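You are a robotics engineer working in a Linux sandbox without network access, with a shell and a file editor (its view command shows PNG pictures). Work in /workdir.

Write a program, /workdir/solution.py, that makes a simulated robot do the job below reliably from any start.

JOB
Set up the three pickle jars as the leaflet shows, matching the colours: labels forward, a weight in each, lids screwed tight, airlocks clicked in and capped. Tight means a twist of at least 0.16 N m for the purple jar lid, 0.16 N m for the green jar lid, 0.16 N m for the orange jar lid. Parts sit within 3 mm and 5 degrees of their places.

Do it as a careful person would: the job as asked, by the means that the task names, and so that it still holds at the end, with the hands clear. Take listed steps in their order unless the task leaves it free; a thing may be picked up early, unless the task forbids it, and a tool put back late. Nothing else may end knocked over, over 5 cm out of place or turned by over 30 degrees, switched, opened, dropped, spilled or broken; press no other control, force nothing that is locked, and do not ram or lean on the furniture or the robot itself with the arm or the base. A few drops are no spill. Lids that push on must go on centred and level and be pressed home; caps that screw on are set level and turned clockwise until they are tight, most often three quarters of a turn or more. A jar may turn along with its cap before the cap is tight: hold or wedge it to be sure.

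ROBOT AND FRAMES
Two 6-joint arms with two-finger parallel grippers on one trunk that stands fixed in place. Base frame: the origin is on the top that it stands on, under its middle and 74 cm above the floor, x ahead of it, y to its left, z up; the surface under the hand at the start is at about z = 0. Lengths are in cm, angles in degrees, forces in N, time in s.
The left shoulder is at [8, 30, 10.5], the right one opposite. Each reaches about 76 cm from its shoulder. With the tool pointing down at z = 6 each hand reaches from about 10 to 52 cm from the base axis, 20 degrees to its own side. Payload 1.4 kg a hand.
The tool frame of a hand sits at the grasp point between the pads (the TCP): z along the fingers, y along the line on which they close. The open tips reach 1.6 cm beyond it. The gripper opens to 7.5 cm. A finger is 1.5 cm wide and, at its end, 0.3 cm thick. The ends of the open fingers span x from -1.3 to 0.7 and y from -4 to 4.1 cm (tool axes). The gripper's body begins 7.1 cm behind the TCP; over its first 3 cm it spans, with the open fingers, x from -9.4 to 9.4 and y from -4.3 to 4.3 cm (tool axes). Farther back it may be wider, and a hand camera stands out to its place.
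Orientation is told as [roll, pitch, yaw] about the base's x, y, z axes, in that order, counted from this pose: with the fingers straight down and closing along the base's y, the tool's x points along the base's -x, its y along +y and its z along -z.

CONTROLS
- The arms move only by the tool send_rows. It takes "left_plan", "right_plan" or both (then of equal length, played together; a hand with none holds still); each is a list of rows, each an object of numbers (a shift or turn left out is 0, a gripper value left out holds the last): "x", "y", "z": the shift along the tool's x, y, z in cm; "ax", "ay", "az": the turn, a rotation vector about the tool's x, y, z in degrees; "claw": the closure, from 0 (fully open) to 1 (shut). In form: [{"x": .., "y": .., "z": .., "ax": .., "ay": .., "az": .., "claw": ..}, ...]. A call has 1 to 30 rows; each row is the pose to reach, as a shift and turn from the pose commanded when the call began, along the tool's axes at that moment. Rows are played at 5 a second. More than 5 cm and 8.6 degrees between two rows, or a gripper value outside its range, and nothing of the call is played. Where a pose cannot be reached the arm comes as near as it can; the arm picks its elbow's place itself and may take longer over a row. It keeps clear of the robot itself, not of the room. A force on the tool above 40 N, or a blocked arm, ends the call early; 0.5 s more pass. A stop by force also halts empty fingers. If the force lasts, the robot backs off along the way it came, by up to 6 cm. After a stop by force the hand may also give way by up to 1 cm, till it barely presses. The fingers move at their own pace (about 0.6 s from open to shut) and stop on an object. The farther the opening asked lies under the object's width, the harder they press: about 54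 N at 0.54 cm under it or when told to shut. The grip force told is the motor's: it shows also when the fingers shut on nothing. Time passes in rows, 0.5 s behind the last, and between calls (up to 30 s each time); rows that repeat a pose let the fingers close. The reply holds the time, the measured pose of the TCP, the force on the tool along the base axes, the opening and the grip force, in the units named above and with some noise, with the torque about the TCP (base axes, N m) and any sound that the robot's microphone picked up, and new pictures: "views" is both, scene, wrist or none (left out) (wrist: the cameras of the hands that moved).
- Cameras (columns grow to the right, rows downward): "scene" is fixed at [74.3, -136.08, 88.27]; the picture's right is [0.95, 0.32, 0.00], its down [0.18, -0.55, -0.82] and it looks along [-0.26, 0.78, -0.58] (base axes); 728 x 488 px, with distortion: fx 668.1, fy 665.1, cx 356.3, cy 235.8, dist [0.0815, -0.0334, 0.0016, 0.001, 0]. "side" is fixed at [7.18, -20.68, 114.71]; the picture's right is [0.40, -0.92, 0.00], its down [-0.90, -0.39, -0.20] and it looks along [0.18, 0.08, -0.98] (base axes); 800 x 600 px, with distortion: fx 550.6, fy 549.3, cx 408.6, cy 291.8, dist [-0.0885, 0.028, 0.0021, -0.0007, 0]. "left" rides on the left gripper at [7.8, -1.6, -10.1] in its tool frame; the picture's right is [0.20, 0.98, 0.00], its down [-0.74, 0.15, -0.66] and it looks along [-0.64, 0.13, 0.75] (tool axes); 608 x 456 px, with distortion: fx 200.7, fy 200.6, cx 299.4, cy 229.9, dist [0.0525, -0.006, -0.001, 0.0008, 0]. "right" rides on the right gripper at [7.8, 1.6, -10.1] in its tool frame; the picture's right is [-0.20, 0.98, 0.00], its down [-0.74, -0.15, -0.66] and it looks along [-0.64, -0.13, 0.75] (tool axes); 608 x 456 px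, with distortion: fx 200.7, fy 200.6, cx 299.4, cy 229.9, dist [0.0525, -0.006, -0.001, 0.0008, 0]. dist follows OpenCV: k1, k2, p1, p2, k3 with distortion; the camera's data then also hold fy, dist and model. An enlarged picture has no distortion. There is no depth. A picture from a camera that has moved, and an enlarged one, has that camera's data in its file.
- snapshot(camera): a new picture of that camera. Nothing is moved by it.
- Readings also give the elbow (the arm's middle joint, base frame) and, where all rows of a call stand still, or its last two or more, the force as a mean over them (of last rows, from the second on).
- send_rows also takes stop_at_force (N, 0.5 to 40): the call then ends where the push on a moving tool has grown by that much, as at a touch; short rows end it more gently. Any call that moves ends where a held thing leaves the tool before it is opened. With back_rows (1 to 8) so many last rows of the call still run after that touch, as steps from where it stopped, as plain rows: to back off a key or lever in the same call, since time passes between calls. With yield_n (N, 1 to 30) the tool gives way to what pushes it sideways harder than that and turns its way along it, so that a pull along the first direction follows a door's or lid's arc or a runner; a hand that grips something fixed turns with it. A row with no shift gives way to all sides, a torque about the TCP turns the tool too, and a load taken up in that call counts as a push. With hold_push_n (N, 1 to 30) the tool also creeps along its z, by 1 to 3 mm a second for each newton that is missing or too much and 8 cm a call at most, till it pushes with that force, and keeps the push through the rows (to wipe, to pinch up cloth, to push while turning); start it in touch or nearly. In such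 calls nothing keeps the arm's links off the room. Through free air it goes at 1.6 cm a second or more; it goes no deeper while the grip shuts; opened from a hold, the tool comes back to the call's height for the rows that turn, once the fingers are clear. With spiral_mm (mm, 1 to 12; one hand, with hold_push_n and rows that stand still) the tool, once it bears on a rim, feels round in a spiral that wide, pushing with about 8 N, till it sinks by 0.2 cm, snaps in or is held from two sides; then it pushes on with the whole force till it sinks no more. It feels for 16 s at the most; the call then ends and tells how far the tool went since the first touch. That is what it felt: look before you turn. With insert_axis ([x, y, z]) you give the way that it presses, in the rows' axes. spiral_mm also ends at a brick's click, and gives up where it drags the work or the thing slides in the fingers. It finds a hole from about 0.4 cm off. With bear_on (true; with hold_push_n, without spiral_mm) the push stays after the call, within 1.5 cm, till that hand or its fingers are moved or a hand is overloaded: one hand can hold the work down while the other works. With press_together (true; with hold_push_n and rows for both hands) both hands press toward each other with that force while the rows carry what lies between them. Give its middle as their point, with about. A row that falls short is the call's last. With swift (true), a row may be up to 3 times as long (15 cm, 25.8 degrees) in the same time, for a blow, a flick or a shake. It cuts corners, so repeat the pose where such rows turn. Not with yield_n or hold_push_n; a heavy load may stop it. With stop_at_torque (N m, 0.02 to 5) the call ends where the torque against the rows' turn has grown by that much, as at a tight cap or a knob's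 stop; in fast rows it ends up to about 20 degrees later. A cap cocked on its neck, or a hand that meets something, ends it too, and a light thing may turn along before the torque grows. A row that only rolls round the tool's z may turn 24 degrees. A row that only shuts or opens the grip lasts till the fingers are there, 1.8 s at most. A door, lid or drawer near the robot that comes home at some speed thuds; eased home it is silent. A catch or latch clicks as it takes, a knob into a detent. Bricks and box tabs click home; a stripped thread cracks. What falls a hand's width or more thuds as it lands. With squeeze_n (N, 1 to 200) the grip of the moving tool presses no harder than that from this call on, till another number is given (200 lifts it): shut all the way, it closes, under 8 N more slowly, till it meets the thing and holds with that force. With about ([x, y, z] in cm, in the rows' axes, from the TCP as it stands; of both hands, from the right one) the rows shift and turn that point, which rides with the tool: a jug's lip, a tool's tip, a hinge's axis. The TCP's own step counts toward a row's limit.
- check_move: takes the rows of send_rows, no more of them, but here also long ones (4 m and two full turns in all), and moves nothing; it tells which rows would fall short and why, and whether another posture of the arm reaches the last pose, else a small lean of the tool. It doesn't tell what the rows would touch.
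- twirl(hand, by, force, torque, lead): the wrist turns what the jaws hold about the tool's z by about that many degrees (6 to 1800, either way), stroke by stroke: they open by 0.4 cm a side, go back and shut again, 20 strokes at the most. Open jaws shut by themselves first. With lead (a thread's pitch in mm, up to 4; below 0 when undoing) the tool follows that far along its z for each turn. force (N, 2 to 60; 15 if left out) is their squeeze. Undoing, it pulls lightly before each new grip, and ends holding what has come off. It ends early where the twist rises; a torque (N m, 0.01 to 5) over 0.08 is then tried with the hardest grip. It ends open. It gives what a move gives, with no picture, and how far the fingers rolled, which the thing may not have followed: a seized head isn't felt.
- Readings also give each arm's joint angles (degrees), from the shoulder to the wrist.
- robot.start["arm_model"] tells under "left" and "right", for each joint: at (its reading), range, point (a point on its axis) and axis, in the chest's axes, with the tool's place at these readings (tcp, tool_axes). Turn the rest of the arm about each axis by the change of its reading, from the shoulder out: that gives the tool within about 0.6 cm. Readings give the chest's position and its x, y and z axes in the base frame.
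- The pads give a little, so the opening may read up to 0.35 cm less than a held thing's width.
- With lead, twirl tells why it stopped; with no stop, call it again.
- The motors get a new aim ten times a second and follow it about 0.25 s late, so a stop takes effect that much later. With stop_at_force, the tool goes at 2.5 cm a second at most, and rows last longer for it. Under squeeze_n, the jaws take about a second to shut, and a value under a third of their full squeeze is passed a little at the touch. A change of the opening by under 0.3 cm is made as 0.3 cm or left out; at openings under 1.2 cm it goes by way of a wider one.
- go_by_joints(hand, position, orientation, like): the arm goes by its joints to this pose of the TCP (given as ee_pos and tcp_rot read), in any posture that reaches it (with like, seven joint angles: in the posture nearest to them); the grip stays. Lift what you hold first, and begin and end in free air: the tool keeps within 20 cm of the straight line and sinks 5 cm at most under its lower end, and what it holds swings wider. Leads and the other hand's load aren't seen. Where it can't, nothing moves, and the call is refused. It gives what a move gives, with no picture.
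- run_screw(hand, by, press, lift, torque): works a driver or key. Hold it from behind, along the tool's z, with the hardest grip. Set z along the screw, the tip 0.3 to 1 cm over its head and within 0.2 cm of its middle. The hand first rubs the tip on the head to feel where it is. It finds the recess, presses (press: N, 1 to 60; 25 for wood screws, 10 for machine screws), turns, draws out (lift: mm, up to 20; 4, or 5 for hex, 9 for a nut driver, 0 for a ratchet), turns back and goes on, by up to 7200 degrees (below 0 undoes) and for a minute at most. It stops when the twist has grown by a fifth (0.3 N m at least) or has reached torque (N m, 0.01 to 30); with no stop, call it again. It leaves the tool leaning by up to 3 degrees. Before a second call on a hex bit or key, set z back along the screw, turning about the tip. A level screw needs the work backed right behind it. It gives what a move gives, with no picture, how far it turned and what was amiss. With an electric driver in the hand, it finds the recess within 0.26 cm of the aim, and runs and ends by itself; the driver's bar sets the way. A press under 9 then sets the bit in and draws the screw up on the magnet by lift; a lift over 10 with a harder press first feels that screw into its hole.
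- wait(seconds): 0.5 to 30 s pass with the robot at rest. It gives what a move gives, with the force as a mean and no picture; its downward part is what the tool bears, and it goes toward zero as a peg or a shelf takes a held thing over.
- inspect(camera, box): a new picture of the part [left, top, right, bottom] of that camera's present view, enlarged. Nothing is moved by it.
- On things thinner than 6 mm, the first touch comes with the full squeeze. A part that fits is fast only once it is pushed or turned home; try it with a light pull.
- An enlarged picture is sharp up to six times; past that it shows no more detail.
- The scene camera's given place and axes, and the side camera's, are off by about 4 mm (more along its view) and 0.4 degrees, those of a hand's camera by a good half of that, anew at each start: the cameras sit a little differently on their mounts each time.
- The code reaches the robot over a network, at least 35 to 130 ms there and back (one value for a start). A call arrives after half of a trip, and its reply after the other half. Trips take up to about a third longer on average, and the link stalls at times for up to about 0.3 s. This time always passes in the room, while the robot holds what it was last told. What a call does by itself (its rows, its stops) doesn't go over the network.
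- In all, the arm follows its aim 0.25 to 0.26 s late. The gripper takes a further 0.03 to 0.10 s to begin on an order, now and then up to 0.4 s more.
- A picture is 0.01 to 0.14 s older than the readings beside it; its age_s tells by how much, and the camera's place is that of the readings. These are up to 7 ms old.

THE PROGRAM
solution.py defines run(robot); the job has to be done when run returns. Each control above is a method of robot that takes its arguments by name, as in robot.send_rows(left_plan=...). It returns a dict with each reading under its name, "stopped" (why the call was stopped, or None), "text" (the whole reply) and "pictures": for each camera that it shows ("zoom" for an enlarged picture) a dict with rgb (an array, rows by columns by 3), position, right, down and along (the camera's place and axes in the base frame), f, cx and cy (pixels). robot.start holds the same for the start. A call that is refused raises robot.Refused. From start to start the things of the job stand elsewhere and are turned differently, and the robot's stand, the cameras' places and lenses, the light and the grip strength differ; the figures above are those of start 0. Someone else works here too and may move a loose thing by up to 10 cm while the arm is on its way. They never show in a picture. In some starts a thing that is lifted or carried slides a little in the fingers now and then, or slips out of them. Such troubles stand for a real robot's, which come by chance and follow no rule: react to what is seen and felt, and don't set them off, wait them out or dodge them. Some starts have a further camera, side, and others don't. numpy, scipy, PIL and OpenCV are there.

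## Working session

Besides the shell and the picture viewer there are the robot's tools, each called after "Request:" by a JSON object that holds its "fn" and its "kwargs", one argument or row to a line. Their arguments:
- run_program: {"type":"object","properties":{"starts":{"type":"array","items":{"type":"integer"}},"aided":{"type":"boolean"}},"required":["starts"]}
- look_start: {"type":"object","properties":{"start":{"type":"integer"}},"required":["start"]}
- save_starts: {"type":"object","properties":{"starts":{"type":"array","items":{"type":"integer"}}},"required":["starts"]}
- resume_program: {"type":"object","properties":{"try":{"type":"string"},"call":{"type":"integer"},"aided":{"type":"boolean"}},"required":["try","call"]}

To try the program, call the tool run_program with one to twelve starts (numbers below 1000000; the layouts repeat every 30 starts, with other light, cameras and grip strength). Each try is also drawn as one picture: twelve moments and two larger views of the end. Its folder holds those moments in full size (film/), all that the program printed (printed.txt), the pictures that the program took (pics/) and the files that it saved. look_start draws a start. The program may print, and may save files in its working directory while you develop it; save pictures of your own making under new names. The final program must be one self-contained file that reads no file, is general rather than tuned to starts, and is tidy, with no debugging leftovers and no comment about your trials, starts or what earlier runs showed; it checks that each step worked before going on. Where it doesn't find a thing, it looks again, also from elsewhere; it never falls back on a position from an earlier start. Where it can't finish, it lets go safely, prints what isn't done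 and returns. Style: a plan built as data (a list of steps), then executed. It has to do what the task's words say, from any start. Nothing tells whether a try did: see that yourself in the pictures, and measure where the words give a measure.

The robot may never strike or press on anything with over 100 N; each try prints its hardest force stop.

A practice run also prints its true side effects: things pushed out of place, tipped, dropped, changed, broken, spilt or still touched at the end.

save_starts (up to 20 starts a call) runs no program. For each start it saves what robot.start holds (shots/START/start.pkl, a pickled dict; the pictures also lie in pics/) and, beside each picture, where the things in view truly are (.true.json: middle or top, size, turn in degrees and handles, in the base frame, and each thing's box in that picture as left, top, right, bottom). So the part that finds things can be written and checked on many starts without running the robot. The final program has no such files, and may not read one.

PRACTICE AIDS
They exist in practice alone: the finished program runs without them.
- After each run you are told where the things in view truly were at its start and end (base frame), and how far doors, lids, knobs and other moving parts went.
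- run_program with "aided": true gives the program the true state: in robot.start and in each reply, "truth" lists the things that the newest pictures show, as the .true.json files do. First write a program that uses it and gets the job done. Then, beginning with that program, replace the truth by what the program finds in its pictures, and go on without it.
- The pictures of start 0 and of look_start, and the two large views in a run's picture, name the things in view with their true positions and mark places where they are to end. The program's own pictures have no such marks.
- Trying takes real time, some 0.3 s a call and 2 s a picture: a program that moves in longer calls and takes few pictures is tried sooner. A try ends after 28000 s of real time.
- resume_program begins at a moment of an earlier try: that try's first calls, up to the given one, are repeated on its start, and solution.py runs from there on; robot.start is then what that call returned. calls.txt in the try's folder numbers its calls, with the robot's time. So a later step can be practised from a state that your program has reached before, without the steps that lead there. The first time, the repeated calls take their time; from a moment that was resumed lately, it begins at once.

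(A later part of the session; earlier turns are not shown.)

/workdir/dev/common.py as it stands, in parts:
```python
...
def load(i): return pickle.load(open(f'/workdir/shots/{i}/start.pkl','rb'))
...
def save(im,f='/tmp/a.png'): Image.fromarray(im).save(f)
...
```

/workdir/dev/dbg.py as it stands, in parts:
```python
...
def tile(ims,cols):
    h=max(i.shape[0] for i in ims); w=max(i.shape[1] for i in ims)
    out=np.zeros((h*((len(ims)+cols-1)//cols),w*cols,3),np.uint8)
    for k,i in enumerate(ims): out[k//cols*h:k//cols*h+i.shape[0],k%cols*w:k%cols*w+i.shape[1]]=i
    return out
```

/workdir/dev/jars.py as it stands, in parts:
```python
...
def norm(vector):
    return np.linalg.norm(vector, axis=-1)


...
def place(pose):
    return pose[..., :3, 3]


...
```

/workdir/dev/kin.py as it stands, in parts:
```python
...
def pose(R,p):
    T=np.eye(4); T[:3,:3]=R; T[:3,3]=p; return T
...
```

```bash
cd /workdir; cat src/f_arm.py src/g_planning.py src/h_bench.py
```

```text
# ---------------------------------------------------------------- driving an arm

ROW_KEYS = ('x', 'y', 'z', 'ax', 'ay', 'az')


def read_pose(reply, hand):
    pose = frame(reply[f'{hand}_ee_pos'])
    pose[:3, :3] = Rotation.from_euler('xyz', reply[f'{hand}_tcp_rot'], degrees=True).as_matrix()
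    return pose @ FINGERS_DOWN


def white_balance(rgb):
    """Channel gains that make the picture's pale parts neutral."""
    pixels = rgb[::3, ::3].reshape(-1, 3) + 1.0
    pixels = pixels[(pixels.max(1) > 60) & (pixels.max(1) < 235)]
    gains = np.ones(3)
    for spread in (0.3, 0.15, 0.08):
        even = pixels * gains
        pale = even[np.ptp(even, axis=1) < spread * even.max(1)]
        if len(pale) > 100:
            gains /= np.median(pale / pale.mean(1, keepdims=True), 0)
    return gains


def zoom_box(view, points, margin=8):
    """The part of a picture, with the picture's proportions, that holds these points."""
    pixels = np.clip(view.pixel(points), 0, view.size)
    share = np.clip(((np.ptp(pixels, axis=0) + 2 * margin) / view.size).max(), 0.17, 1)
    corner = np.clip((pixels.min(0) + pixels.max(0) - share * view.size) / 2, 0, (1 - share) * view.size)
    return [int(value) for value in (*corner, *(corner + share * view.size))]


class Arm:
    """One arm. Its methods take and give true tool poses; its reading is what the motors tell."""

    def __init__(self, robot, hand, calibration):
        self.robot, self.hand, self.calibration = robot, hand, calibration
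        self.take(robot.start)
        self.picture = robot.start['pictures'][hand]
        self.balance = white_balance(self.picture['rgb'])
        calibration.mounts[hand] = np.linalg.inv(self.reading) @ camera_pose(self.picture)
        self.held = None
        self.hold = None  # the held thing's pose in the tool frame
        self.calibrated = False

    def take(self, reply):
        self.reading = read_pose(reply, self.hand)
        self.opening = reply[f'{self.hand}_grip_width']
        self.force = np.array(reply[f'{self.hand}_contact_force'])

    @property
    def tool(self):
        return self.calibration.tool(self.hand, self.reading)

    @property
    def joints(self):
        return backward(self.hand, self.reading)

    def send(self, rows, **options):
        self.reply = self.robot.send_rows(**{f'{self.hand}_plan': rows}, **options)
        self.take(self.reply)
        return self.reply['stopped']

    def follow(self, tools, **options):
        """Go through these poses. Returns why the arm stopped short, or None."""
        aims = forward(self.hand, self.calibration.joints(self.hand, tools))
        while len(aims):
            aims = np.concatenate([line(self.reading, aims[0], 4, 8), aims[1:]])
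            rows = [dict(zip(ROW_KEYS, map(float, row))) for row in between(self.reading, aims[:30])]
            if self.send(rows, **options):
                return self.reply['stopped']
            aims = aims[30:]
        return None

    def move(self, tool, step=1.0, **options):
        return self.follow(line(self.tool, tool, step), **options)

    def settle(self, tool, tolerance=0.05):
        """Go to a pose close by, and correct until the readings agree with it."""
        for _ in range(6):
            if norm(place(self.tool) - place(tool)) < tolerance and norm(between(self.tool, tool)[3:]) < 1:
                return
            if self.move(tool):
                raise Trouble('the arm was stopped while lining up')

    def set_opening(self, width):
        self.send([{'claw': float(np.clip(1 - width / FULLY_OPEN, 0, 1))}] * 2)

    def shut(self, squeeze):
        self.send([{'claw': 1.0}] * 5, squeeze_n=squeeze)

    def look(self, points=None):
        """A view from the hand's camera; if points are given, enlarged to their part of the picture."""
        if points is None:
            picture = self.robot.snapshot(camera=self.hand)['pictures'][self.hand]
        else:
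            whole = View(self.picture, self.calibration.camera(self.hand, self.reading), self.balance)
            picture = self.robot.inspect(camera=self.hand, box=zoom_box(whole, points))['pictures']['zoom']
        self.reading = camera_pose(picture) @ np.linalg.inv(self.calibration.mounts[self.hand])
        body = grid((-9.8, 0.5), (-4.4, 4.4), (-7.2, -9.3)), rings((3, -9), (3, -19)) - [4.4, 0, 0]
        screens = [apply(self.tool, points) for points in (*finger_points(self.opening), *body)]
        return View(picture, self.calibration.camera(self.hand, self.reading), self.balance, screens)


# ---------------------------------------------------------------- planning

AZIMUTHS = np.arange(0, 360, 10.0)
RISE = {'jar': 7.5, 'weight': 4.5, 'lid': 4.0, 'airlock': 4.5, 'cap': 4.0}
OPENING = {'jar': 7.5, 'weight': 3.6, 'lid': 7.5, 'airlock': 4.8, 'cap': 5.6}


def grasps(thing):
    """The tool poses that can hold a thing, in the thing's frame, and how little each is liked."""
    if thing.kind == 'airlock':
        tilts = np.r_[60:141:5, -140:-39:5]
        azimuths, liking = np.full(len(tilts), 180), 0.03 * np.abs(tilts)
    else:
        lowest, best = {'jar': (-10, 20), 'weight': (5, 22), 'lid': (-20, 10), 'cap': (-20, 15)}[thing.kind]
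        azimuths, tilts = grid((0, 90, 180, 270) if thing.kind == 'jar' else (0,), np.r_[lowest:46:5, 48, 51]).T
        liking = 0.03 * np.abs(tilts - best)
    return frame(thing.shape.grip_z * Z) @ facing(azimuths, tilts) @ frame(-Z), liking


def likenesses(thing, pose):
    """The pose and those that look the same."""
    return swung(pose, AZIMUTHS) if thing.kind != 'jar' and lean(pose) < 10 else pose[None]


def resting(thing, spot, yaws):
    """The poses of a thing that lies on the table with its middle over a spot."""
    if thing.kind == 'airlock':
        return frame([*spot, thing.shape.grip_width / 2], yaws[:, None] * Z) @ spin(-Y, 90) @ frame(-thing.shape.middle * Z)
    return frame([*spot, 0], yaws[:, None] * Z)


def hardship(arm, tools, opening, solids, load=None, least=0.35, easy=2.0):
    """How awkward each tool pose is: 0 with room all round, infinite out of reach or nearer than least to anything."""
    stack = tools.reshape(-1, 4, 4)
    joints = arm.calibration.joints(arm.hand, stack)
    room = np.minimum(joints - JOINT_LOW, JOINT_HIGH - joints).min(-1)
    cost = np.where(room > 1.5, ramp(room, 12, 0) + np.abs(joints[:, 4:]) @ [0.005, 0.003], np.inf)
    cost[(np.abs(joints[:, 4]) > 75) | (joints[:, 1] < -35)] = np.inf
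    able = np.flatnonzero(np.isfinite(cost))
    for some in np.array_split(able, 1 + len(able) // 400) if len(able) else ():
        gap = least_gap(arm, stack[some], joints[some], opening, solids, load, easy)
        cost[some] += np.where(gap < least, np.inf, 4 * ramp(gap, easy, 0) ** 2)
    return cost.reshape(tools.shape[:-2])


def least_gap(arm, tools, joints, opening, solids, load, enough):
    own = hand_balls(arm.hand, opening)
    hand = carried(tools, own if load is None else np.vstack([own, np.c_[load, np.zeros(len(load))]]))
    balls = np.concatenate([hand, arm_balls(arm.hand, joints)], 1)
    over_table = balls[..., 2] - balls[..., 3]
    over_table[:, np.flatnonzero(own[:, 2] > 0)] += 1.0
    from_upper_arm = apply(np.linalg.inv(links(arm.hand, joints)[0]), hand[..., :3])
    from_upper_arm[..., 2] -= np.clip(from_upper_arm[..., 2], 0, UPPER_ARM)
    return np.min([clearance(balls, solids, enough), over_table.min(1),
                   (norm(from_upper_arm) - hand[..., 3] - 4.5).min(1)], 0)


def grasp_costs(arm, thing, poses, solids):
    """How awkward it is to come down on a thing at each of these poses with each grasp."""
    holds, liking = grasps(thing)
    tools = poses[:, None] @ holds
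    cost = np.zeros(tools.shape[:2]) + liking
    for share in (0, 1, 0.5):
        able = np.isfinite(cost)
        raised = moved(tools[able], share * RISE[thing.kind] * Z)
        cost[able] += hardship(arm, raised, OPENING[thing.kind], solids) * (1 if share == 0 else 0.3)
    return cost


def within_limits(arm, tools):
    joints = np.clip(backward(arm.hand, tools), JOINT_LOW + 5, JOINT_HIGH - 5)
    return forward(arm.hand, joints)


def leg(arm, start, end):
    """Poses along the joints' straight way between two poses, with an upright load kept upright."""
    first, last = backward(arm.hand, start), backward(arm.hand, end)
    count = math.ceil(max(np.abs(last - first).max() / 5, norm(place(end) - place(start)) / 2, 1))
    while True:
        tools = forward(arm.hand, np.linspace(first, last, count + 1))
        if arm.held and arm.held.kind != 'airlock' and count > 1:
            inner = tools[1:-1]
            tools[1:-1] = within_limits(arm, turned(inner, righting(inner @ arm.hold), place(inner)))
        steps = between(tools[:-1], tools[1:])
        excess = max(norm(steps[:, :3]).max() / 2.8, norm(steps[:, 3:]).max() / 7)
        if excess <= 1 or count > 150:
            return tools[1:]
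        count = math.ceil(count * excess)


def route(arm, goal, solids, random):
    """The best of several ways from where the tool is to a goal, or None."""
    start = arm.tool
    load = arm.held.points(arm.hold) if arm.held else None

    def gaps(tools):
        return least_gap(arm, tools, backward(arm.hand, tools), arm.opening, solids, load, 3.0)

    def rate(stops):
        stops = [start, *stops, goal]
        tools = np.concatenate([leg(arm, *pair) for pair in zip(stops, stops[1:])])
        gap = gaps(tools)
        from_ends = norm(place(tools)[:, None] - place(ends))
        if (gap < np.minimum(1.5, (end_gaps + 0.25 * from_ends).min(1) - 0.15)).any():
            return np.inf, tools
        if arm.held and arm.held.kind == 'jar' and lean(tools @ arm.hold).max() > 12 + lean(start @ arm.hold):
            return np.inf, tools
        height = 0.1 * place(tools)[:, 2].max() if arm.held else 0
        return 0.03 * len(tools) + height + 0.5 * (ramp(gap, 3, 0) ** 2).sum(), tools

    def above(tool, z, inward=0.0):
        outward = unit((place(tool) - BASES[arm.hand]) * [1, 1, 0])
        return within_limits(arm, moved(tool, max(0, z - place(tool)[2]) * Z - inward * outward))

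    ends = np.array([start, goal])
    end_gaps, top = gaps(ends), place(ends)[:, 2].max()
    ways = [rate([])] + [rate([above(start, top + more), above(goal, top + more)]) for more in (0.5, 3, 6, 10, 15, 22)]
    for _ in range(60):
        if min(cost for cost, _ in ways) < np.inf:
            return min(ways, key=lambda way: way[0])[1]
        z, inward = top + random.uniform(2, 25), random.uniform(-8, 20, 2)
        ways = [rate([above(start, place(start)[2] + random.uniform(0, 8)), above(start, z, inward[0]),
                      above(goal, z, inward[1]), above(goal, place(goal)[2] + random.uniform(0, 8))])]
    return None


# ---------------------------------------------------------------- the work top: what is where, and getting about

class Bench:
    def __init__(self, robot):
        self.robot = robot
        self.calibration = Calibration({})
        self.arms = {hand: Arm(robot, hand, self.calibration) for hand in BASES}
        self.things = []
        self.random = np.random.default_rng(0)

    def find(self, kind, colour=None):
        return [thing for thing in self.things if thing.kind == kind and colour in (None, thing.colour)]

    def solids(self, arm, without=()):
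        """All that this arm has to keep clear of."""
        other = next(other for other in self.arms.values() if other is not arm)
        balls = np.vstack([arm_balls(other.hand, other.joints), carried(other.tool, np.array([(-3, 0, -8, 12.0)]))])
        return (ROBOT_SOLIDS + [drum(radius, -radius, radius).at(frame(middle)) for *middle, radius in balls]
                + [solid for thing in self.things if thing is not arm.held and thing not in without
                   for solid in thing.solids()])

    def travel(self, arm, goal):
        way = route(arm, goal, self.solids(arm), self.random)
        if way is None:
            raise Trouble(f'the {arm.hand} arm has no clear way')
        stopped = arm.follow(way)
        if not stopped and norm(place(arm.tool) - place(goal)) > 0.3:
            stopped = arm.move(goal)
        if stopped or norm(place(arm.tool) - place(goal)) > 1.5:
            raise Trouble(f'the {arm.hand} arm did not get there: {stopped}')

    def viewpoint(self, arm, point, distance, azimuth, tilt):
        """A tool pose with a clear view of a point, about so far ahead of the fingers and pointing about so."""
        heading = bearing(point - BASES[arm.hand])
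        azimuths, tilts, distances = grid(heading + np.arange(-120, 121, 15), np.arange(-10, 71, 10),
                                          distance * np.array([1, 0.7, 1.4, 2])).T
        tools = frame(point) @ facing(azimuths, tilts) @ frame(-distances[:, None] * Z)
        solids = self.solids(arm)
        least = 1.5 if arm.calibrated else 3.5
        cost = hardship(arm, tools, arm.opening, solids, least=least, easy=least + 1.5)
        cost += np.abs(wrapped(azimuths - azimuth)) / 25 + np.abs(tilts - tilt) / 15 + 2 * np.abs(np.log(distances / distance))
        able = np.flatnonzero(np.isfinite(cost))
        if not len(able):
            raise Trouble(f'the {arm.hand} arm cannot get a view of it')
        eyes = place(tools[able] @ self.calibration.mounts[arm.hand])
        rays = point + np.linspace(0.05, 1, 20)[:, None] * (eyes[:, None] - point)
        others = [solid for solid in solids if solid.distance(point) > 1.0]
        cost[able] += 5 * ramp(clearance(np.pad(rays, ((0, 0), (0, 0), (0, 1))), others), 2, 0)
        return tools[cost.argmin()]

    def screened(self, view, thing, below=None):
        """The view, with the other things as what may hide this one."""
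        for other in self.things:
            if other is not thing and other.kind not in ('rack', 'stand') and view.depth(other.middle) > 0:
                points = other.points()
                if below is not None:
                    points[:, 2] = np.maximum(points[:, 2], below)
                view.screens.append(points)
        return view

    def sight_rack(self, arm):
        """The rack's pose as the arm has to aim at it from here, or None; each sighting improves the calibration."""
        rack, = self.find('rack')
        view = arm.look()
        if arm.held:
            arm.held.pose = arm.tool @ arm.hold
        local = self.calibration.learn(arm.hand, arm.reading, self.screened(view, rack, RACK_TOP), rack)
        rack.pose = self.calibration.rack()
        return local

    def calibrate(self, arm):
        """Look at the rack with the wrist in many postures."""
        rack, = self.find('rack')
        sightings = 0
        for along, distance, azimuth, tilt in ((0, 20, 0, 35), (0, 16, -60, 25), (-6, 12, -90, 45), (6, 12, -20, 55),
                                               (-5, 12, 0, 10), (6, 12, 50, 45), (0, 16, 90, 25), (0, 14, 20, 20)):
            point = place(rack.pose @ frame([along, 0, 2]))
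            self.travel(arm, self.viewpoint(arm, point, distance, bearing(point - BASES[arm.hand]) + azimuth, tilt))
            sightings += self.sight_rack(arm) is not None
        if sightings < 4:
            raise Trouble(f'the {arm.hand} hand camera does not make out the rack')
        arm.calibrated = True

    def measure(self, arm, thing, doubt=1.0):
        """Measure a thing that lies before the hand's camera, within about doubt of where it was. True if it is there."""
        middle = thing.middle
        view = self.screened(arm.look(middle + (thing.points() - middle) * (1.1 + 0.5 * doubt)), thing)
        turns = [0.01, 0.01, 0.01] if thing.kind not in ('jar', 'airlock') else [0.3, 0.3, 4 * doubt]
        leeway = freedom(thing.pose, middle, np.eye(3), [doubt, doubt, 0.3], turns)
        found = fit(view, thing, thing.pose, leeway, search_reaches(2 * doubt * view.focal[0] / view.depth(middle)))
        if found.quality < 0.5:
            return False
        thing.pose = found.pose
        return True

    def measure_held(self, arm):
        """Measure how the held thing sits in the fingers. True if it is seen there."""
        thing = arm.held
        thing.pose = arm.tool @ arm.hold
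        view = arm.look(thing.middle + (thing.points() - thing.middle) * 1.3)
        tool = arm.tool
        leeway = freedom(thing.pose, place(tool @ frame(Z)), tool[:3, :3], [0.3, 0.15, 0.3], [0.4, 2.0, 0.4])
        found = fit(view, thing, thing.pose, leeway, (32, 20, 10, 6, 4))
        if found.quality < 0.45:
            return False
        thing.pose, arm.hold = found.pose, np.linalg.inv(tool) @ found.pose
        return True
```

```bash
cd /workdir; cat dev/build.sh dev/harness.py dev/exp.py dev/mock.py dev/dbg.py dev/mont.py dev/common.py solution.py; cat /tmp/t.py; ls runs
```

```text
#!/bin/bash
cd /workdir/src; cat [a-z]_*.py > /workdir/dev/jars.py
import sys, os, time, pickle, numpy as np, cv2
sys.path.insert(0,'/workdir/dev')
import jars as J, dbg
from PIL import Image
np.set_printoptions(precision=2,suppress=True,linewidth=220)
cv2.setNumThreads(1)
NAMES={'jar of cabbage':('jar','purple'),'jar of beans':('jar','green'),'jar of carrots':('jar','orange'),'pickle weight':('weight',None),'airlock cap':('cap',None),'leaflet':('leaflet',None),'airlock stand':('stand',None)}
for c in J.COLOURS: NAMES[c+' jar lid']=('lid',c); NAMES[c+' airlock']=('airlock',c)
def from_truth(t):
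    k,c=NAMES[t['name']]; x,y,z=t['centre']
    if k=='airlock':
        T=J.frame([x,y,z],t['yaw']*J.Z)@J.spin(J.Y,t['tilt'])@J.spin(J.Z,180)@J.frame(-3.35*J.Z)
    else: T=J.frame([x,y,t['foot_top_z'][0]],t['yaw']*J.Z)
    return J.Thing(k,c,T)
class Proxy:
    def __init__(s,robot,n=0):
        s.robot=robot; s.start=robot.start; s.Refused=robot.Refused; s.n=n; s.truth=robot.start.get('truth') or []; s.log=open('log.txt','a'); s.last=None
    def say(s,*a):
        print(f'[{s.n}]',*a,file=s.log,flush=True)
    def __getattr__(s,name):
        f=getattr(s.robot,name)
        def call(**kw):
            r=f(**kw); s.n+=1; s.last=r
            if r.get('pictures') and r.get('truth'): s.truth=r['truth']
            extra=[l for l in r['text'].split('\n') if l and not l.startswith(('t:','left_','right_','chest','right joints allow','left joints allow','truth'))]
            if name not in('snapshot','inspect'):
                h='left' if 'left_plan' in kw or kw.get('hand')=='left' else 'right'
                o={k:(v if not k.endswith('plan') else len(v)) for k,v in kw.items()}
                s.say(name,o,'t',r.get('t'),'pos',r.get(h+'_ee_pos'),'F',r.get(h+'_mean force') or r.get(h+'_contact_force'),'T',r.get(h+'_ft_torque'),'w',r.get(h+'_grip_width'),r.get(h+'_finger_force'),*(['STOP',r['stopped']] if r['stopped'] else []),*extra)
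            return r
        return call
    def true(s,thing):
        c=[t for t in s.truth if NAMES.get(t['name'])==(thing.kind,thing.colour)]
        if not c: return None
        return min(c,key=lambda t:np.linalg.norm(np.array(t['centre'])-thing.middle))
def hook(P,save_views=True):
    of=J.fit
    os.makedirs('fits',exist_ok=True); cnt=[0]
    def fit(view,thing,start,freedom,reaches=(20,10,5,3)):
        f=of(view,thing,start,freedom,reaches)
        t=P.true(thing); cnt[0]+=1
        mid=J.place(f.pose)+f.pose[:3,2]*{'jar':4.7,'weight':1.225}.get(thing.kind,thing.shape.middle)
        P.say('  fit',thing,'q %.2f'%f.quality,f.seen,'moved',J.between(start,f.pose),'at',mid,'lean %.1f'%J.lean(f.pose),*(['err',mid-t['centre'],'tilt',t['tilt'],'yaw',t['yaw'],'%.1f'%J.bearing(f.pose[:3,2 if thing.kind=='airlock' else 0])] if t else []))
        if save_views:
            im=dbg.draw(view,thing,start,k=1,col=(255,0,0)); im=dbg.draw(view,thing,f.pose,im,k=1)
            Image.fromarray(im).save(f'fits/{P.n:04d}_{cnt[0]:03d}_{thing.kind}.jpg',quality=90)
            v=J.View.__new__(J.View); v.__dict__.update(view.__dict__); v.image=np.clip(view.image,0,255).round().astype(np.uint8)
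            pickle.dump((v,thing,start,freedom,reaches,t),open(f'fits/{P.n:04d}_{cnt[0]:03d}_{thing.kind}.pkl','wb'))
        return f
    J.fit=fit
def checkpoint(P,B,name,extra=None):
    B.robot=None
    for a in B.arms.values(): a.robot=None
    pickle.dump((P.n,B,extra),open(f'cp_{name}.pkl','wb')); B.robot=P
    for a in B.arms.values(): a.robot=P
    P.say('CHECKPOINT',name); print('checkpoint',name,P.n)
def restore(robot,path):
    n,B,extra=pickle.load(open(path,'rb')); P=Proxy(robot,n); B.robot=P
    for a in B.arms.values(): a.robot=P
    return P,B,extra
from harness import *
from jars import *
def choose(B,arm,thing,goal):
    holds,_=grasps(thing)
    A=likenesses(thing,thing.pose); G=likenesses(thing,goal)
    a=grasp_costs(arm,thing,A,B.solids(arm,[thing]))
    rackless=[t for t in B.things if t.kind=='jar' and thing.kind=='weight' and t.pocket and norm((place(t.pose)-place(goal))[:2])<1]
    g=grasp_costs(arm,thing,G,B.solids(arm,[thing]+rackless))
    k=(a.min(0)+g.min(0)).argmin()
    return A[a[:,k].argmin()],holds[k],G[g[:,k].argmin()],a[:,k].min(),g[:,k].min()
def pick(P,B,arm,thing,at,grasp,squeeze):
    thing.pose=at; up=RISE[thing.kind]*Z
    arm.set_opening(OPENING[thing.kind])
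    B.travel(arm,moved(thing.pose@grasp,up))
    for k in range(2):
        P.say('measured',B.measure(arm,thing,0.8/(1+2*k)))
        arm.settle(moved(thing.pose@grasp,up),0.15)
    arm.move(thing.pose@grasp,0.6); arm.settle(thing.pose@grasp,0.15)
    arm.shut(squeeze)
    arm.held=thing; arm.hold=np.linalg.inv(arm.tool)@thing.pose
    P.say('hold',between(np.linalg.inv(grasp),arm.hold))
    arm.hold[1,3]-=apply(arm.hold,np.array([thing.shape.grip_z*Z]))[0,1]
    arm.move(moved(arm.tool,up))
    P.say('held',B.measure_held(arm))
def line_up(P,B,arm,goal,heights):
    rack,=B.find('rack'); rel=np.linalg.inv(rack.pose)@goal
    B.travel(arm,moved(goal@np.linalg.inv(arm.hold),heights[0]*Z))
    for h in heights[1:]:
        B.measure_held(arm); loc=B.sight_rack(arm)
        P.say('local',None if loc is None else between(rack.pose,loc))
        goal=(rack.pose if loc is None else loc)@rel
        arm.settle(moved(goal@np.linalg.inv(arm.hold),h*Z))
    return goal
def seat(B,kind,colour):
    rack,=B.find('rack'); return rack.pose@frame([POCKET_X[colour],0,SHAPES[kind].seat])
def look(P,arm,thing,name=None):
    v=arm.look(); t=P.true(thing); P.say('TRUE',t,'believed',(arm.tool@arm.hold@frame(thing.shape.middle*Z))[:3,3] if arm.held else None)
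    return t
def release(P,B,arm,thing,rise=None):
    arm.set_opening(min(7.5,thing.shape.grip_width+(0.6 if thing.kind=='weight' else 1.6))); thing.pose=arm.tool@arm.hold; arm.held=None
    arm.move(moved(arm.tool,(rise or RISE[thing.kind])*Z)); return look(P,arm,thing)
import numpy as np, copy, jars as J, common
from scipy.spatial.transform import Rotation
class Mock:
    class Refused(Exception): pass
    def __init__(s,i):
        s.start=common.load(i); s.T={h:J.read_pose(s.start,h) for h in J.BASES}; s.w={h:7.5 for h in J.BASES}; s.rows=0; s.calls=0
        s.mount={h:np.linalg.inv(s.T[h])@J.camera_pose(s.start['pictures'][h]) for h in J.BASES}
    def reply(s):
        r={'stopped':None,'text':'','t':s.rows/5+s.calls/2}
        for h,T in s.T.items():
            r[h+'_ee_pos']=T[:3,3].round(2).tolist(); r[h+'_tcp_rot']=Rotation.from_matrix((T@J.FINGERS_DOWN)[:3,:3]).as_euler('xyz',degrees=True).round(1).tolist()
            r[h+'_grip_width']=s.w[h]; r[h+'_contact_force']=[0,0,0]
        return r
    def send_rows(s,**kw):
        s.calls+=1
        for h in J.BASES:
            rows=kw.get(h+'_plan')
            if rows:
                assert len(rows)<=30
                v=np.array([[0]*6]+[[r.get(k,0) for k in J.ROW_KEYS] for r in rows]); Ts=s.T[h]@J.frame(v[:,:3],v[:,3:])
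                d=J.between(Ts[:-1],Ts[1:]); assert J.norm(d[:,:3]).max()<=5 and J.norm(d[:,3:]).max()<=8.6,d
                s.T[h]=Ts[-1]; s.rows+=len(rows)
                if 'claw' in rows[-1]: s.w[h]=7.5*(1-rows[-1]['claw'])
        return s.reply()
    def pic(s,cam):
        p=dict(s.start['pictures'][cam])
        if cam in s.T:
            C=s.T[cam]@s.mount[cam]; p.update(position=C[:3,3],right=C[:3,0],down=C[:3,1],along=C[:3,2])
        return p
    def snapshot(s,camera): return dict(s.reply(),pictures={camera:s.pic(camera)})
    def inspect(s,camera,box): return dict(s.reply(),pictures={'zoom':s.pic(camera)})
import numpy as np, cv2
import jars as J
def draw(view,thing,pose,im=None,k=1.5,col=(0,0,255)):
    if im is None: im=cv2.resize(np.clip(view.image,0,255).astype(np.uint8),None,fx=k,fy=k,interpolation=cv2.INTER_CUBIC)
    pts,_,_=J.outline(view,thing.shape,pose)
    for p in view.pixel(pts): cv2.circle(im,tuple(int(round(c*16)) for c in (p+0.5)*k-0.5),14,col,-1,cv2.LINE_AA,4)
    return im
def tile(ims,cols):
    h=max(i.shape[0] for i in ims); w=max(i.shape[1] for i in ims)
    out=np.zeros((h*((len(ims)+cols-1)//cols),w*cols,3),np.uint8)
    for k,i in enumerate(ims): out[k//cols*h:k//cols*h+i.shape[0],k%cols*w:k%cols*w+i.shape[1]]=i
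    return out
import sys
from PIL import Image, ImageDraw
def mont(files,out,cols=3,w=600):
    ims=[Image.open(f).convert('RGB') for f in files]
    h=max(int(i.height*w/i.width) for i in ims)
    rows=(len(ims)+cols-1)//cols
    W=Image.new('RGB',(cols*w,rows*h))
    for j,(i,f) in enumerate(zip(ims,files)):
        i=i.resize((w,int(i.height*w/i.width)),Image.LANCZOS)
        ImageDraw.Draw(i).text((3,3),f.split('/')[-1],fill=(255,255,0))
        W.paste(i,((j%cols)*w,(j//cols)*h))
    W.save(out)
if __name__=='__main__': mont(sys.argv[4:],sys.argv[1],int(sys.argv[2]),int(sys.argv[3]))
import pickle, json, numpy as np, glob, cv2
def load(i): return pickle.load(open(f'/workdir/shots/{i}/start.pkl','rb'))
def truth(i):
    th={}
    for f in glob.glob(f'/workdir/shots/{i}/pics/*.true.json'):
        for t in json.load(open(f))['things']:
            th[(t['name'],tuple(t['centre']))]=t
    return list(th.values())
def project(p,P):
    P=np.asarray(P,float); d=P-np.asarray(p['position'])
    x=d@np.asarray(p['right']); y=d@np.asarray(p['down']); z=d@np.asarray(p['along'])
    x=x/z;y=y/z
    if 'dist' in p:
        k1,k2,p1,p2,k3=p['dist']; r2=x*x+y*y
        g=1+k1*r2+k2*r2*r2+k3*r2**3
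        x,y=x*g+2*p1*x*y+p2*(r2+2*x*x), y*g+p1*(r2+2*y*y)+2*p2*x*y
    return np.stack([p['f']*x+p['cx'],p.get('fy',p['f'])*y+p['cy']],-1)
def topdown(p,z=0,x0=-15,x1=95,y0=-85,y1=45,res=5):
    xs=np.arange(x1,x0,-1/res); ys=np.arange(y1,y0,-1/res)
    X,Y=np.meshgrid(xs,ys,indexing='ij')
    uv=project(p,np.stack([X,Y,np.full_like(X,z)],-1)).astype(np.float32)
    return cv2.remap(p['rgb'],uv[...,0],uv[...,1],cv2.INTER_CUBIC)
from PIL import Image
def P(run,name): return pickle.load(open(f'/workdir/runs/{run}/{name}.pkl','rb'))
def plane_view(p,origin,ax,ay,xr,yr,res=20,grid=1.0):
    origin,ax,ay=map(np.asarray,(origin,ax,ay))
    xs=np.arange(xr[0],xr[1],1/res); ys=np.arange(yr[1],yr[0],-1/res)
    Xg,Yg=np.meshgrid(xs,ys)
    uv=project(p,origin+Xg[...,None]*ax+Yg[...,None]*ay).astype(np.float32)
    im=cv2.remap(p['rgb'],uv[...,0],uv[...,1],cv2.INTER_CUBIC).copy()
    if grid:
        ov=im.copy()
        for x in np.arange(np.ceil(xr[0]),xr[1],grid):
            u=int(round((x-xr[0])*res)); cv2.line(ov,(u,0),(u,im.shape[0]),(255,0,0) if x%5==0 else (0,160,255),1)
            if x%2==0: cv2.putText(im,'%g'%x,(u+2,12),0,0.4,(255,255,0),1); cv2.putText(ov,'%g'%x,(u+2,12),0,0.4,(255,255,0),1)
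        for y in np.arange(np.ceil(yr[0]),yr[1],grid):
            v=int(round((yr[1]-y)*res)); cv2.line(ov,(0,v),(im.shape[1],v),(255,0,0) if y%5==0 else (0,160,255),1)
            if y%2==0: cv2.putText(im,'%g'%y,(2,v-2),0,0.4,(255,255,0),1); cv2.putText(ov,'%g'%y,(2,v-2),0,0.4,(255,255,0),1)
        im=cv2.addWeighted(im,0.6,ov,0.4,0)
    return im
def save(im,f='/tmp/a.png'): Image.fromarray(im).save(f)
def gam(im,g=0.55): return (255*(im/255.)**g).astype(np.uint8)
import sys; sys.path.insert(0,'/workdir/dev')
from exp import *
def run(robot):
    P=Proxy(robot); hook(P); B=Bench(P); R=B.arms['right']
    import common
    B.things=[from_truth(t) for t in common.truth(0)]
    B.calibration.state[-3:]=[40.6,-23.7,-45]
    B.things+=[Thing('rack',None,B.calibration.rack()),Thing('stand',None,frame([65.5,-41,0],-45*Z))]
    B.calibrate(R); P.say('cal',B.calibration.errors('right'),B.calibration.state[-3:])
    checkpoint(P,B,'cal')
    for c in ('orange','green'):
        jar,=B.find('jar',c); best=None
        for k in range(4):
            r=choose(B,R,jar,seat(B,'jar',c)@spin(Z,90*k))
            if best is None or r[3]+r[4]<best[3]+best[4]: best=r
        at,g,goal,c1,c2=best; P.say('plan',c1,c2,lean(g))
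        pick(P,B,R,jar,at,g,200)
        goal=line_up(P,B,R,goal,(4,2.3,2.3))
        look(P,R,jar)
        for h in (1.5,1.0,0.5,0.0,-0.2):
            R.move(moved(goal@np.linalg.inv(R.hold),h*Z),0.25); P.say('h',h,place(R.tool@R.hold)-place(goal))
        look(P,R,jar)
        release(P,B,R,jar); jar.pose=goal; jar.pocket=c
    checkpoint(P,B,'jars')
    for c in ('orange','green'):
        goal=seat(B,'weight',c)
        w=min([t for t in B.find('weight') if not t.pocket],key=lambda t:norm(t.middle-BASES['right']))
        at,g,goal,c1,c2=choose(B,R,w,goal); P.say('plan',c1,c2,lean(g))
        pick(P,B,R,w,at,g,200)
        goal=line_up(P,B,R,goal,(5,3.6,3.6))
        look(P,R,w)
        for h in (2.5,1.0,0.3,0.0):
            R.move(moved(goal@np.linalg.inv(R.hold),h*Z),0.4); P.say('h',h,place(R.tool@R.hold)-place(goal))
        look(P,R,w)
        release(P,B,R,w); w.pose=goal; w.pocket=c
    checkpoint(P,B,'weights')
    c='orange'; lid,=B.find('lid',c)
    at,g,goal,c1,c2=choose(B,R,lid,seat(B,'lid',c)); P.say('plan',c1,c2,lean(g))
    pick(P,B,R,lid,at,g,200)
    goal=line_up(P,B,R,goal,(4,2.1,2.1)); look(P,R,lid)
    checkpoint(P,B,'lid',goal)
    for h in (1.5,1.2,0.9,0.6,0.3,0.0):
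        R.move(moved(goal@np.linalg.inv(R.hold),h*Z),0.25); P.say('h',h,place(R.tool@R.hold)-place(goal))
        look(P,R,lid)
import sys,time; sys.path.insert(0,'/workdir/dev'); sys.path.insert(0,'/workdir')
import mock, solution, jars
jars.Calibration.learn=lambda s,*a: s.rack()
import harness; solution.hook=lambda P:None
jars.Bench.measure=lambda *a:True; jars.Bench.measure_held=lambda *a:True
solution.checkpoint=lambda *a:None
t=time.time(); m=mock.Mock(0); solution.run(m); print(time.time()-t,m.rows,m.calls)
003_start0
004_start0
005_start0
005_start30
006_start0
006_start18
007_start0
008_start0
009_start0
```

View /workdir/start0/pics/000_side.png

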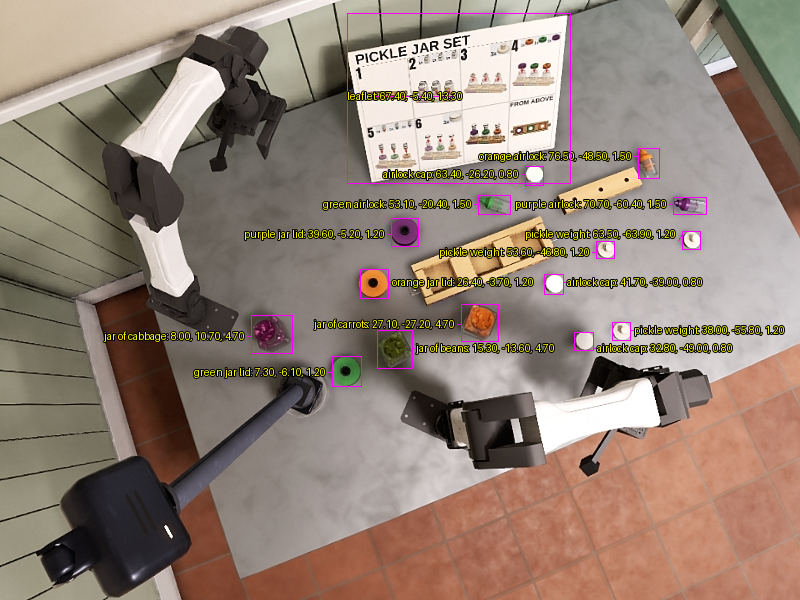

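View /workdir/start0/pics/000_scene.png

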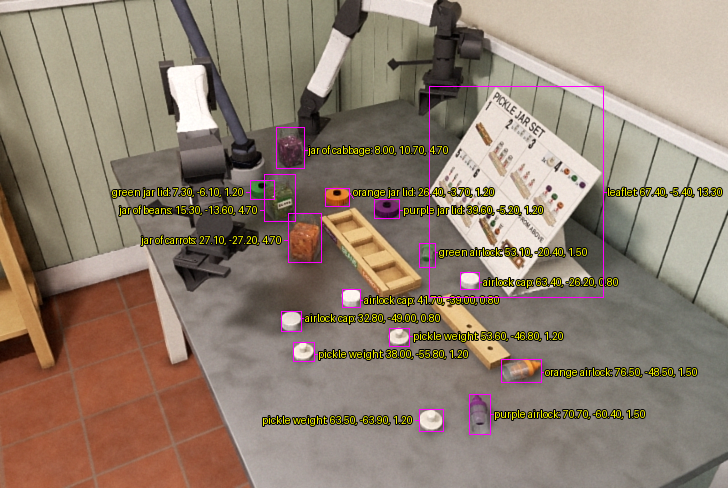

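```bash
cd /workdir/runs/009_start0; sed -n '/CHECKPOINT jars/,/CHECKPOINT weights/p' log.txt | cut -c1-330 | grep -v "send_rows" | head -60; ls fits | grep weight | grep jpg
```

```text
[95] CHECKPOINT jars
[95] plan 0.07878536639184543 0.08115898856090346 160.0
[98]   fit weight q 0.44 327 moved [ 1.35 -0.04 -0.82  0.    0.    0.  ] at [ 38.96 -56.75   0.4 ] lean 0.0 err [ 0.96 -0.95 -0.8 ] tilt 0 yaw -143.0 -43.0
[98] measured False
[99]   fit weight q 0.58 328 moved [ 0.48  0.15 -0.13 -0.   -0.    0.  ] at [ 38.45 -56.02   1.09] lean 0.0 err [ 0.45 -0.22 -0.11] tilt 0 yaw -143.0 -43.0
[99] measured True
[107] hold [-0.13 -0.19  0.07 -0.17 -0.05 -0.09]
[109]   fit weight q 0.62 204 moved [ 0.01 -0.1   0.05  0.03 -0.22  0.02] at [ 38.55 -56.12   5.52] lean 0.1 err [ 0.45 -0.22  0.02] tilt 0 yaw -142.0 -43.2
[109] held True
[112]   fit weight q 0.47 204 moved [ 0.67 -0.28 -0.38  0.16  0.56  0.05] at [ 48.6  -30.74  13.05] lean 0.7 err [ 1.4  -0.44 -0.65] tilt 1 yaw -104.0 -5.1
[113]   fit rack q 0.89 112 moved [-0.   -0.18 -0.01 -0.18 -0.02  0.05] at [ 40.79 -23.51   1.19] lean 0.2
[113] local [ 0.   -0.13 -0.01 -0.18 -0.01  0.05]
[120]   fit weight q 0.62 191 moved [-0.08  0.17  0.34 -0.59  4.03  0.09] at [ 47.76 -30.38  12.28] lean 4.4 err [ 1.36 -0.28 -0.32] tilt 2 yaw -104.0 -5.0
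[121]   fit rack q 0.89 122 moved [-0.03 -0.09 -0.03 -0.14  0.06 -0.  ] at [ 40.81 -23.43   1.17] lean 0.1
[121] local [-0.02 -0.07 -0.02 -0.12  0.05 -0.  ]
[126] TRUE {'name': 'pickle weight', 'centre': [46.5, -30.3, 12.3], 'size': [3.8, 3.8, 2.4], 'yaw': -104.0, 'tilt': 5, 'foot_top_z': [10.9, 13.7]} believed [ 47.84 -30.49  11.8 ]
[127] h 2.5 [-0.07  0.01  2.8 ]
[128] h 1.0 [ 0.19 -0.05  2.07]
[129] h 0.3 [ 0.4  -0.11  2.46]
[130] h 0.0 [ 0.32 -0.08  1.51]
[131] TRUE {'name': 'pickle weight', 'centre': [47.2, -30.5, 10.8], 'size': [3.8, 3.8, 2.4], 'yaw': -104.0, 'tilt': 7, 'foot_top_z': [9.3, 12.3]} believed [ 48.58 -30.61   9.28]
[134] TRUE {'name': 'pickle weight', 'centre': [47.1, -30.4, 8.4], 'size': [3.8, 3.8, 2.4], 'yaw': -105.0, 'tilt': 0, 'foot_top_z': [7.2, 9.7]} believed None
[134] plan 0.06599216402439531 0.09234846551192602 160.0
[138]   fit weight q 0.50 325 moved [ 1.17 -0.18 -0.4   0.    0.   -0.  ] at [ 54.63 -47.39   0.82] lean 0.0 err [ 1.03 -0.59 -0.38] tilt 0 yaw 169.0 -21.0
[138] measured True
[141]   fit weight q 0.43 317 moved [-0.1   0.05 -0.14  0.    0.    0.  ] at [ 54.56 -47.3    0.68] lean 0.0 err [ 0.96 -0.5  -0.52] tilt 0 yaw 169.0 -21.0
[141] measured False
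[144] hold [-0.1  -0.02  0.01 -0.41  0.12 -0.24]
[146]   fit weight q 0.55 202 moved [ 0.17 -0.16 -0.02  0.33  3.63 -0.03] at [ 54.76 -47.65   5.11] lean 3.6 err [ 1.16 -0.55 -0.39] tilt 0 yaw 169.0 -21.1
[146] held True
[148]   fit weight q 0.67 203 moved [ 0.04  0.05 -0.03 -0.1   0.55 -0.01] at [ 41.02 -23.29  13.31] lean 1.4 err [ 1.52  0.01 -0.29] tilt 3 yaw -164.0 5.1
[149]   fit rack q 0.75 200 moved [-0.04  0.02  0.02  0.1   0.04 -0.04] at [ 40.87 -23.35   1.22] lean 0.1
[149] local [-0.04  0.02  0.02  0.08  0.04 -0.03]
[156]   fit weight q 0.66 202 moved [-0.02  0.01  0.01 -0.04 -0.19 -0.06] at [ 40.85 -23.37  12.06] lean 0.1 err [ 1.55 -0.07 -0.34] tilt 4 yaw -165.0 4.8
[157]   fit rack q 0.74 220 moved [-0.01 -0.01 -0.01  0.07  0.05 -0.09] at [ 40.87 -23.4    1.19] lean 0.1
[157] local [-0.01 -0.01 -0.01  0.05  0.05 -0.08]
[164] TRUE {'name': 'pickle weight', 'centre': [39.2, -23.4, 12.2], 'size': [3.8, 3.8, 2.4], 'yaw': -165.0, 'tilt': 4, 'foot_top_z': [10.8, 13.6]} believed [ 40.73 -23.44  11.62]
[165] h 2.5 [ 0.08 -0.08  2.63]
[166] h 1.0 [ 0.68 -0.05  1.25]
[167] h 0.3 [0.77 0.06 0.63]
[168] h 0.0 [0.85 0.17 0.27]
[169] TRUE {'name': 'pickle weight', 'centre': [40.0, -23.3, 9.3], 'size': [3.8, 3.8, 2.4], 'yaw': -163.0, 'tilt': 21, 'foot_top_z': [7.3, 11.2]} believed [ 41.69 -23.24   8.47]
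[172] TRUE {'name': 'pickle weight', 'centre': [40.0, -23.1, 8.4], 'size': [3.8, 3.8, 2.4], 'yaw': -167.0, 'tilt': 0, 'foot_top_z': [7.2, 9.7]} believed None
[172] CHECKPOINT weights
0098_023_weight.jpg
0099_024_weight.jpg
0109_025_weight.jpg
0112_026_weight.jpg
0120_028_weight.jpg
0138_030_weight.jpg
0141_031_weight.jpg
0146_032_weight.jpg
0148_033_weight.jpg
0156_035_weight.jpg
```

```bash
cd /workdir/runs/009_start0; cat > /tmp/w.py <<'E'
import sys,pickle,glob; sys.path.insert(0,'/workdir/dev')
import jars as J, numpy as np, cv2, dbg
from PIL import Image
ims=[]
for f in ['0099_024','0141_031','0109_025','0120_028']:
    v,thing,start,fr,re,t=pickle.load(open(f'fits/{f}_weight.pkl','rb'))
    print(v.image.shape,v.focal,J.norm(J.place(v.pose)-thing.middle), v.pose[:3,2])
    ims.append(v.image)
Image.fromarray(dbg.tile(ims,2)).save('/tmp/a.png')
E
python /tmp/w.py
```

```text
(454, 608, 3) [1169. 1169.] 17.71431097891567 [ 0.54061293 -0.68240108 -0.49200247]
(454, 608, 3) [1158.7 1158.7] 17.640557325326654 [ 0.75846888 -0.43627423 -0.48413815]
(454, 608, 3) [1038.7 1038.7] 14.367925159132987 [ 0.53964018 -0.68399455 -0.49085632]
(454, 608, 3) [1103.8 1103.8] 15.221856832173001 [ 0.84809168 -0.20973732 -0.4865704 ]
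```

View /tmp/a.png

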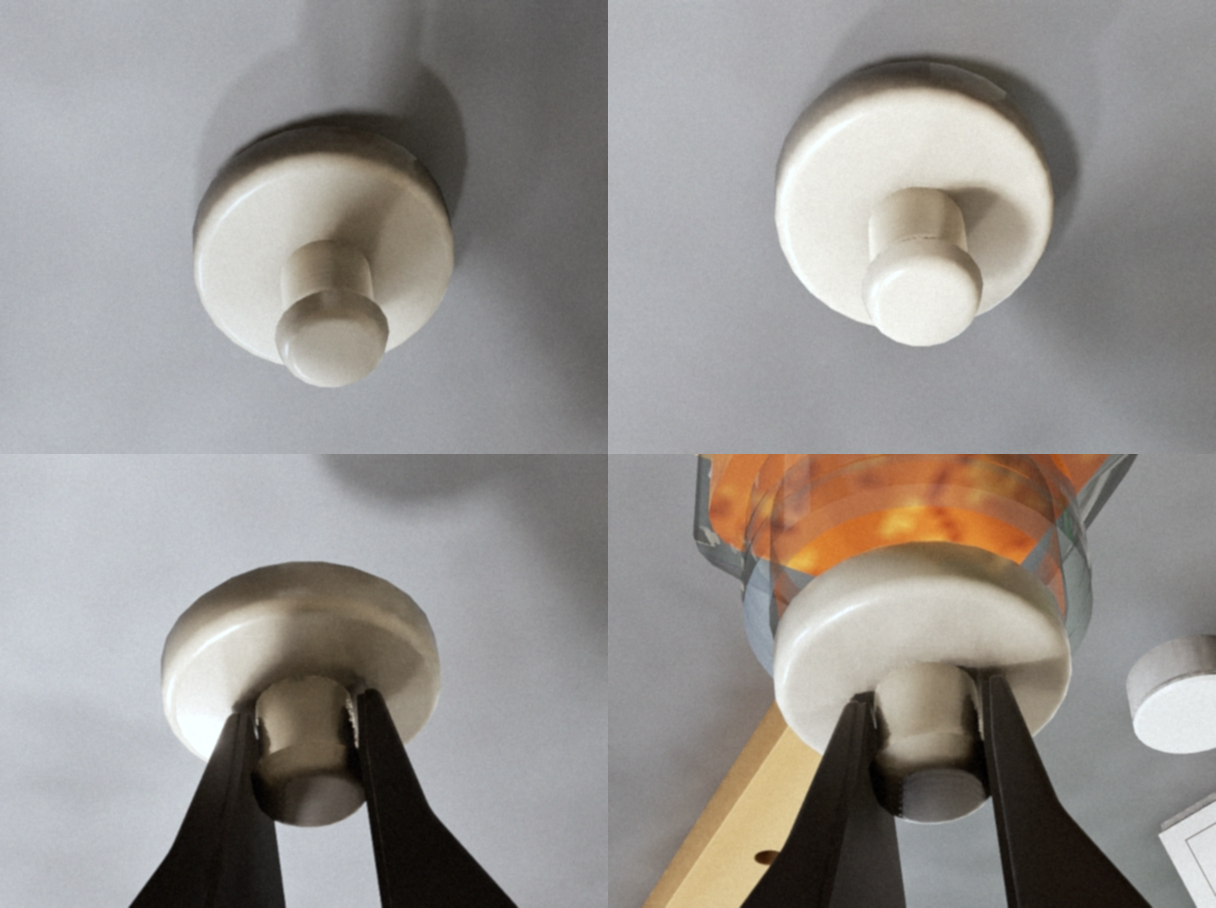

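```bash
cd /workdir; cat > /tmp/w.py <<'E'
import sys,pickle,glob; sys.path.insert(0,'/workdir/dev')
import jars as J, numpy as np, cv2, dbg
from PIL import Image
ims=[]
for f in ['0099_024','0141_031','0109_025','0120_028']:
    v,thing,start,fr,re,t=pickle.load(open(f'/workdir/runs/009_start0/fits/{f}_weight.pkl','rb'))
    im=cv2.GaussianBlur(v.image.astype(np.float32),(0,0),1.0)
    w=(im[...,0]-im[...,2])/(im.max(-1)+12)
    ims.append(cv2.applyColorMap(np.clip((w+0.1)/0.4*255,0,255).astype(np.uint8),cv2.COLORMAP_JET)[...,::-1])
for f in sorted(glob.glob('/workdir/runs/009_start0/fits/*lid.pkl'))[1:3]:
    v,thing,start,fr,re,t=pickle.load(open(f,'rb')); ims.append(v.image); print(f,t)
Image.fromarray(dbg.tile(ims,2)).save('/tmp/a.png')
E
python /tmp/w.py; grep "fit.*lid" runs/009_start0/log.txt
```

```text
/workdir/runs/009_start0/fits/0179_038_lid.pkl {'name': 'orange jar lid', 'centre': [26.4, -3.7, 1.2], 'size': [5.8, 5.8, 2.4], 'yaw': -146.0, 'tilt': 0, 'foot_top_z': [0.0, 2.4]}
/workdir/runs/009_start0/fits/0185_039_lid.pkl {'name': 'orange jar lid', 'centre': [26.5, -3.7, 4.8], 'size': [5.8, 5.8, 2.4], 'yaw': -146.0, 'tilt': 0, 'foot_top_z': [3.6, 6.0]}
[176]   fit orange lid q 0.85 458 moved [ 0.39 -0.25  0.36  0.   -0.    0.  ] at [26.83 -3.53  1.56] lean 0.0 err [0.43 0.17 0.36] tilt 0 yaw -146.0 54.0
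[179]   fit orange lid q 0.82 490 moved [ 0.03 -0.21  0.05  0.   -0.    0.  ] at [27.02 -3.63  1.61] lean 0.0 err [0.62 0.07 0.41] tilt 0 yaw -146.0 54.0
[185]   fit orange lid q 0.82 393 moved [ 0.04  0.02 -0.19  0.61 -0.85  0.13] at [27.08 -3.59  5.06] lean 1.1 err [0.58 0.11 0.26] tilt 0 yaw -146.0 54.1
```

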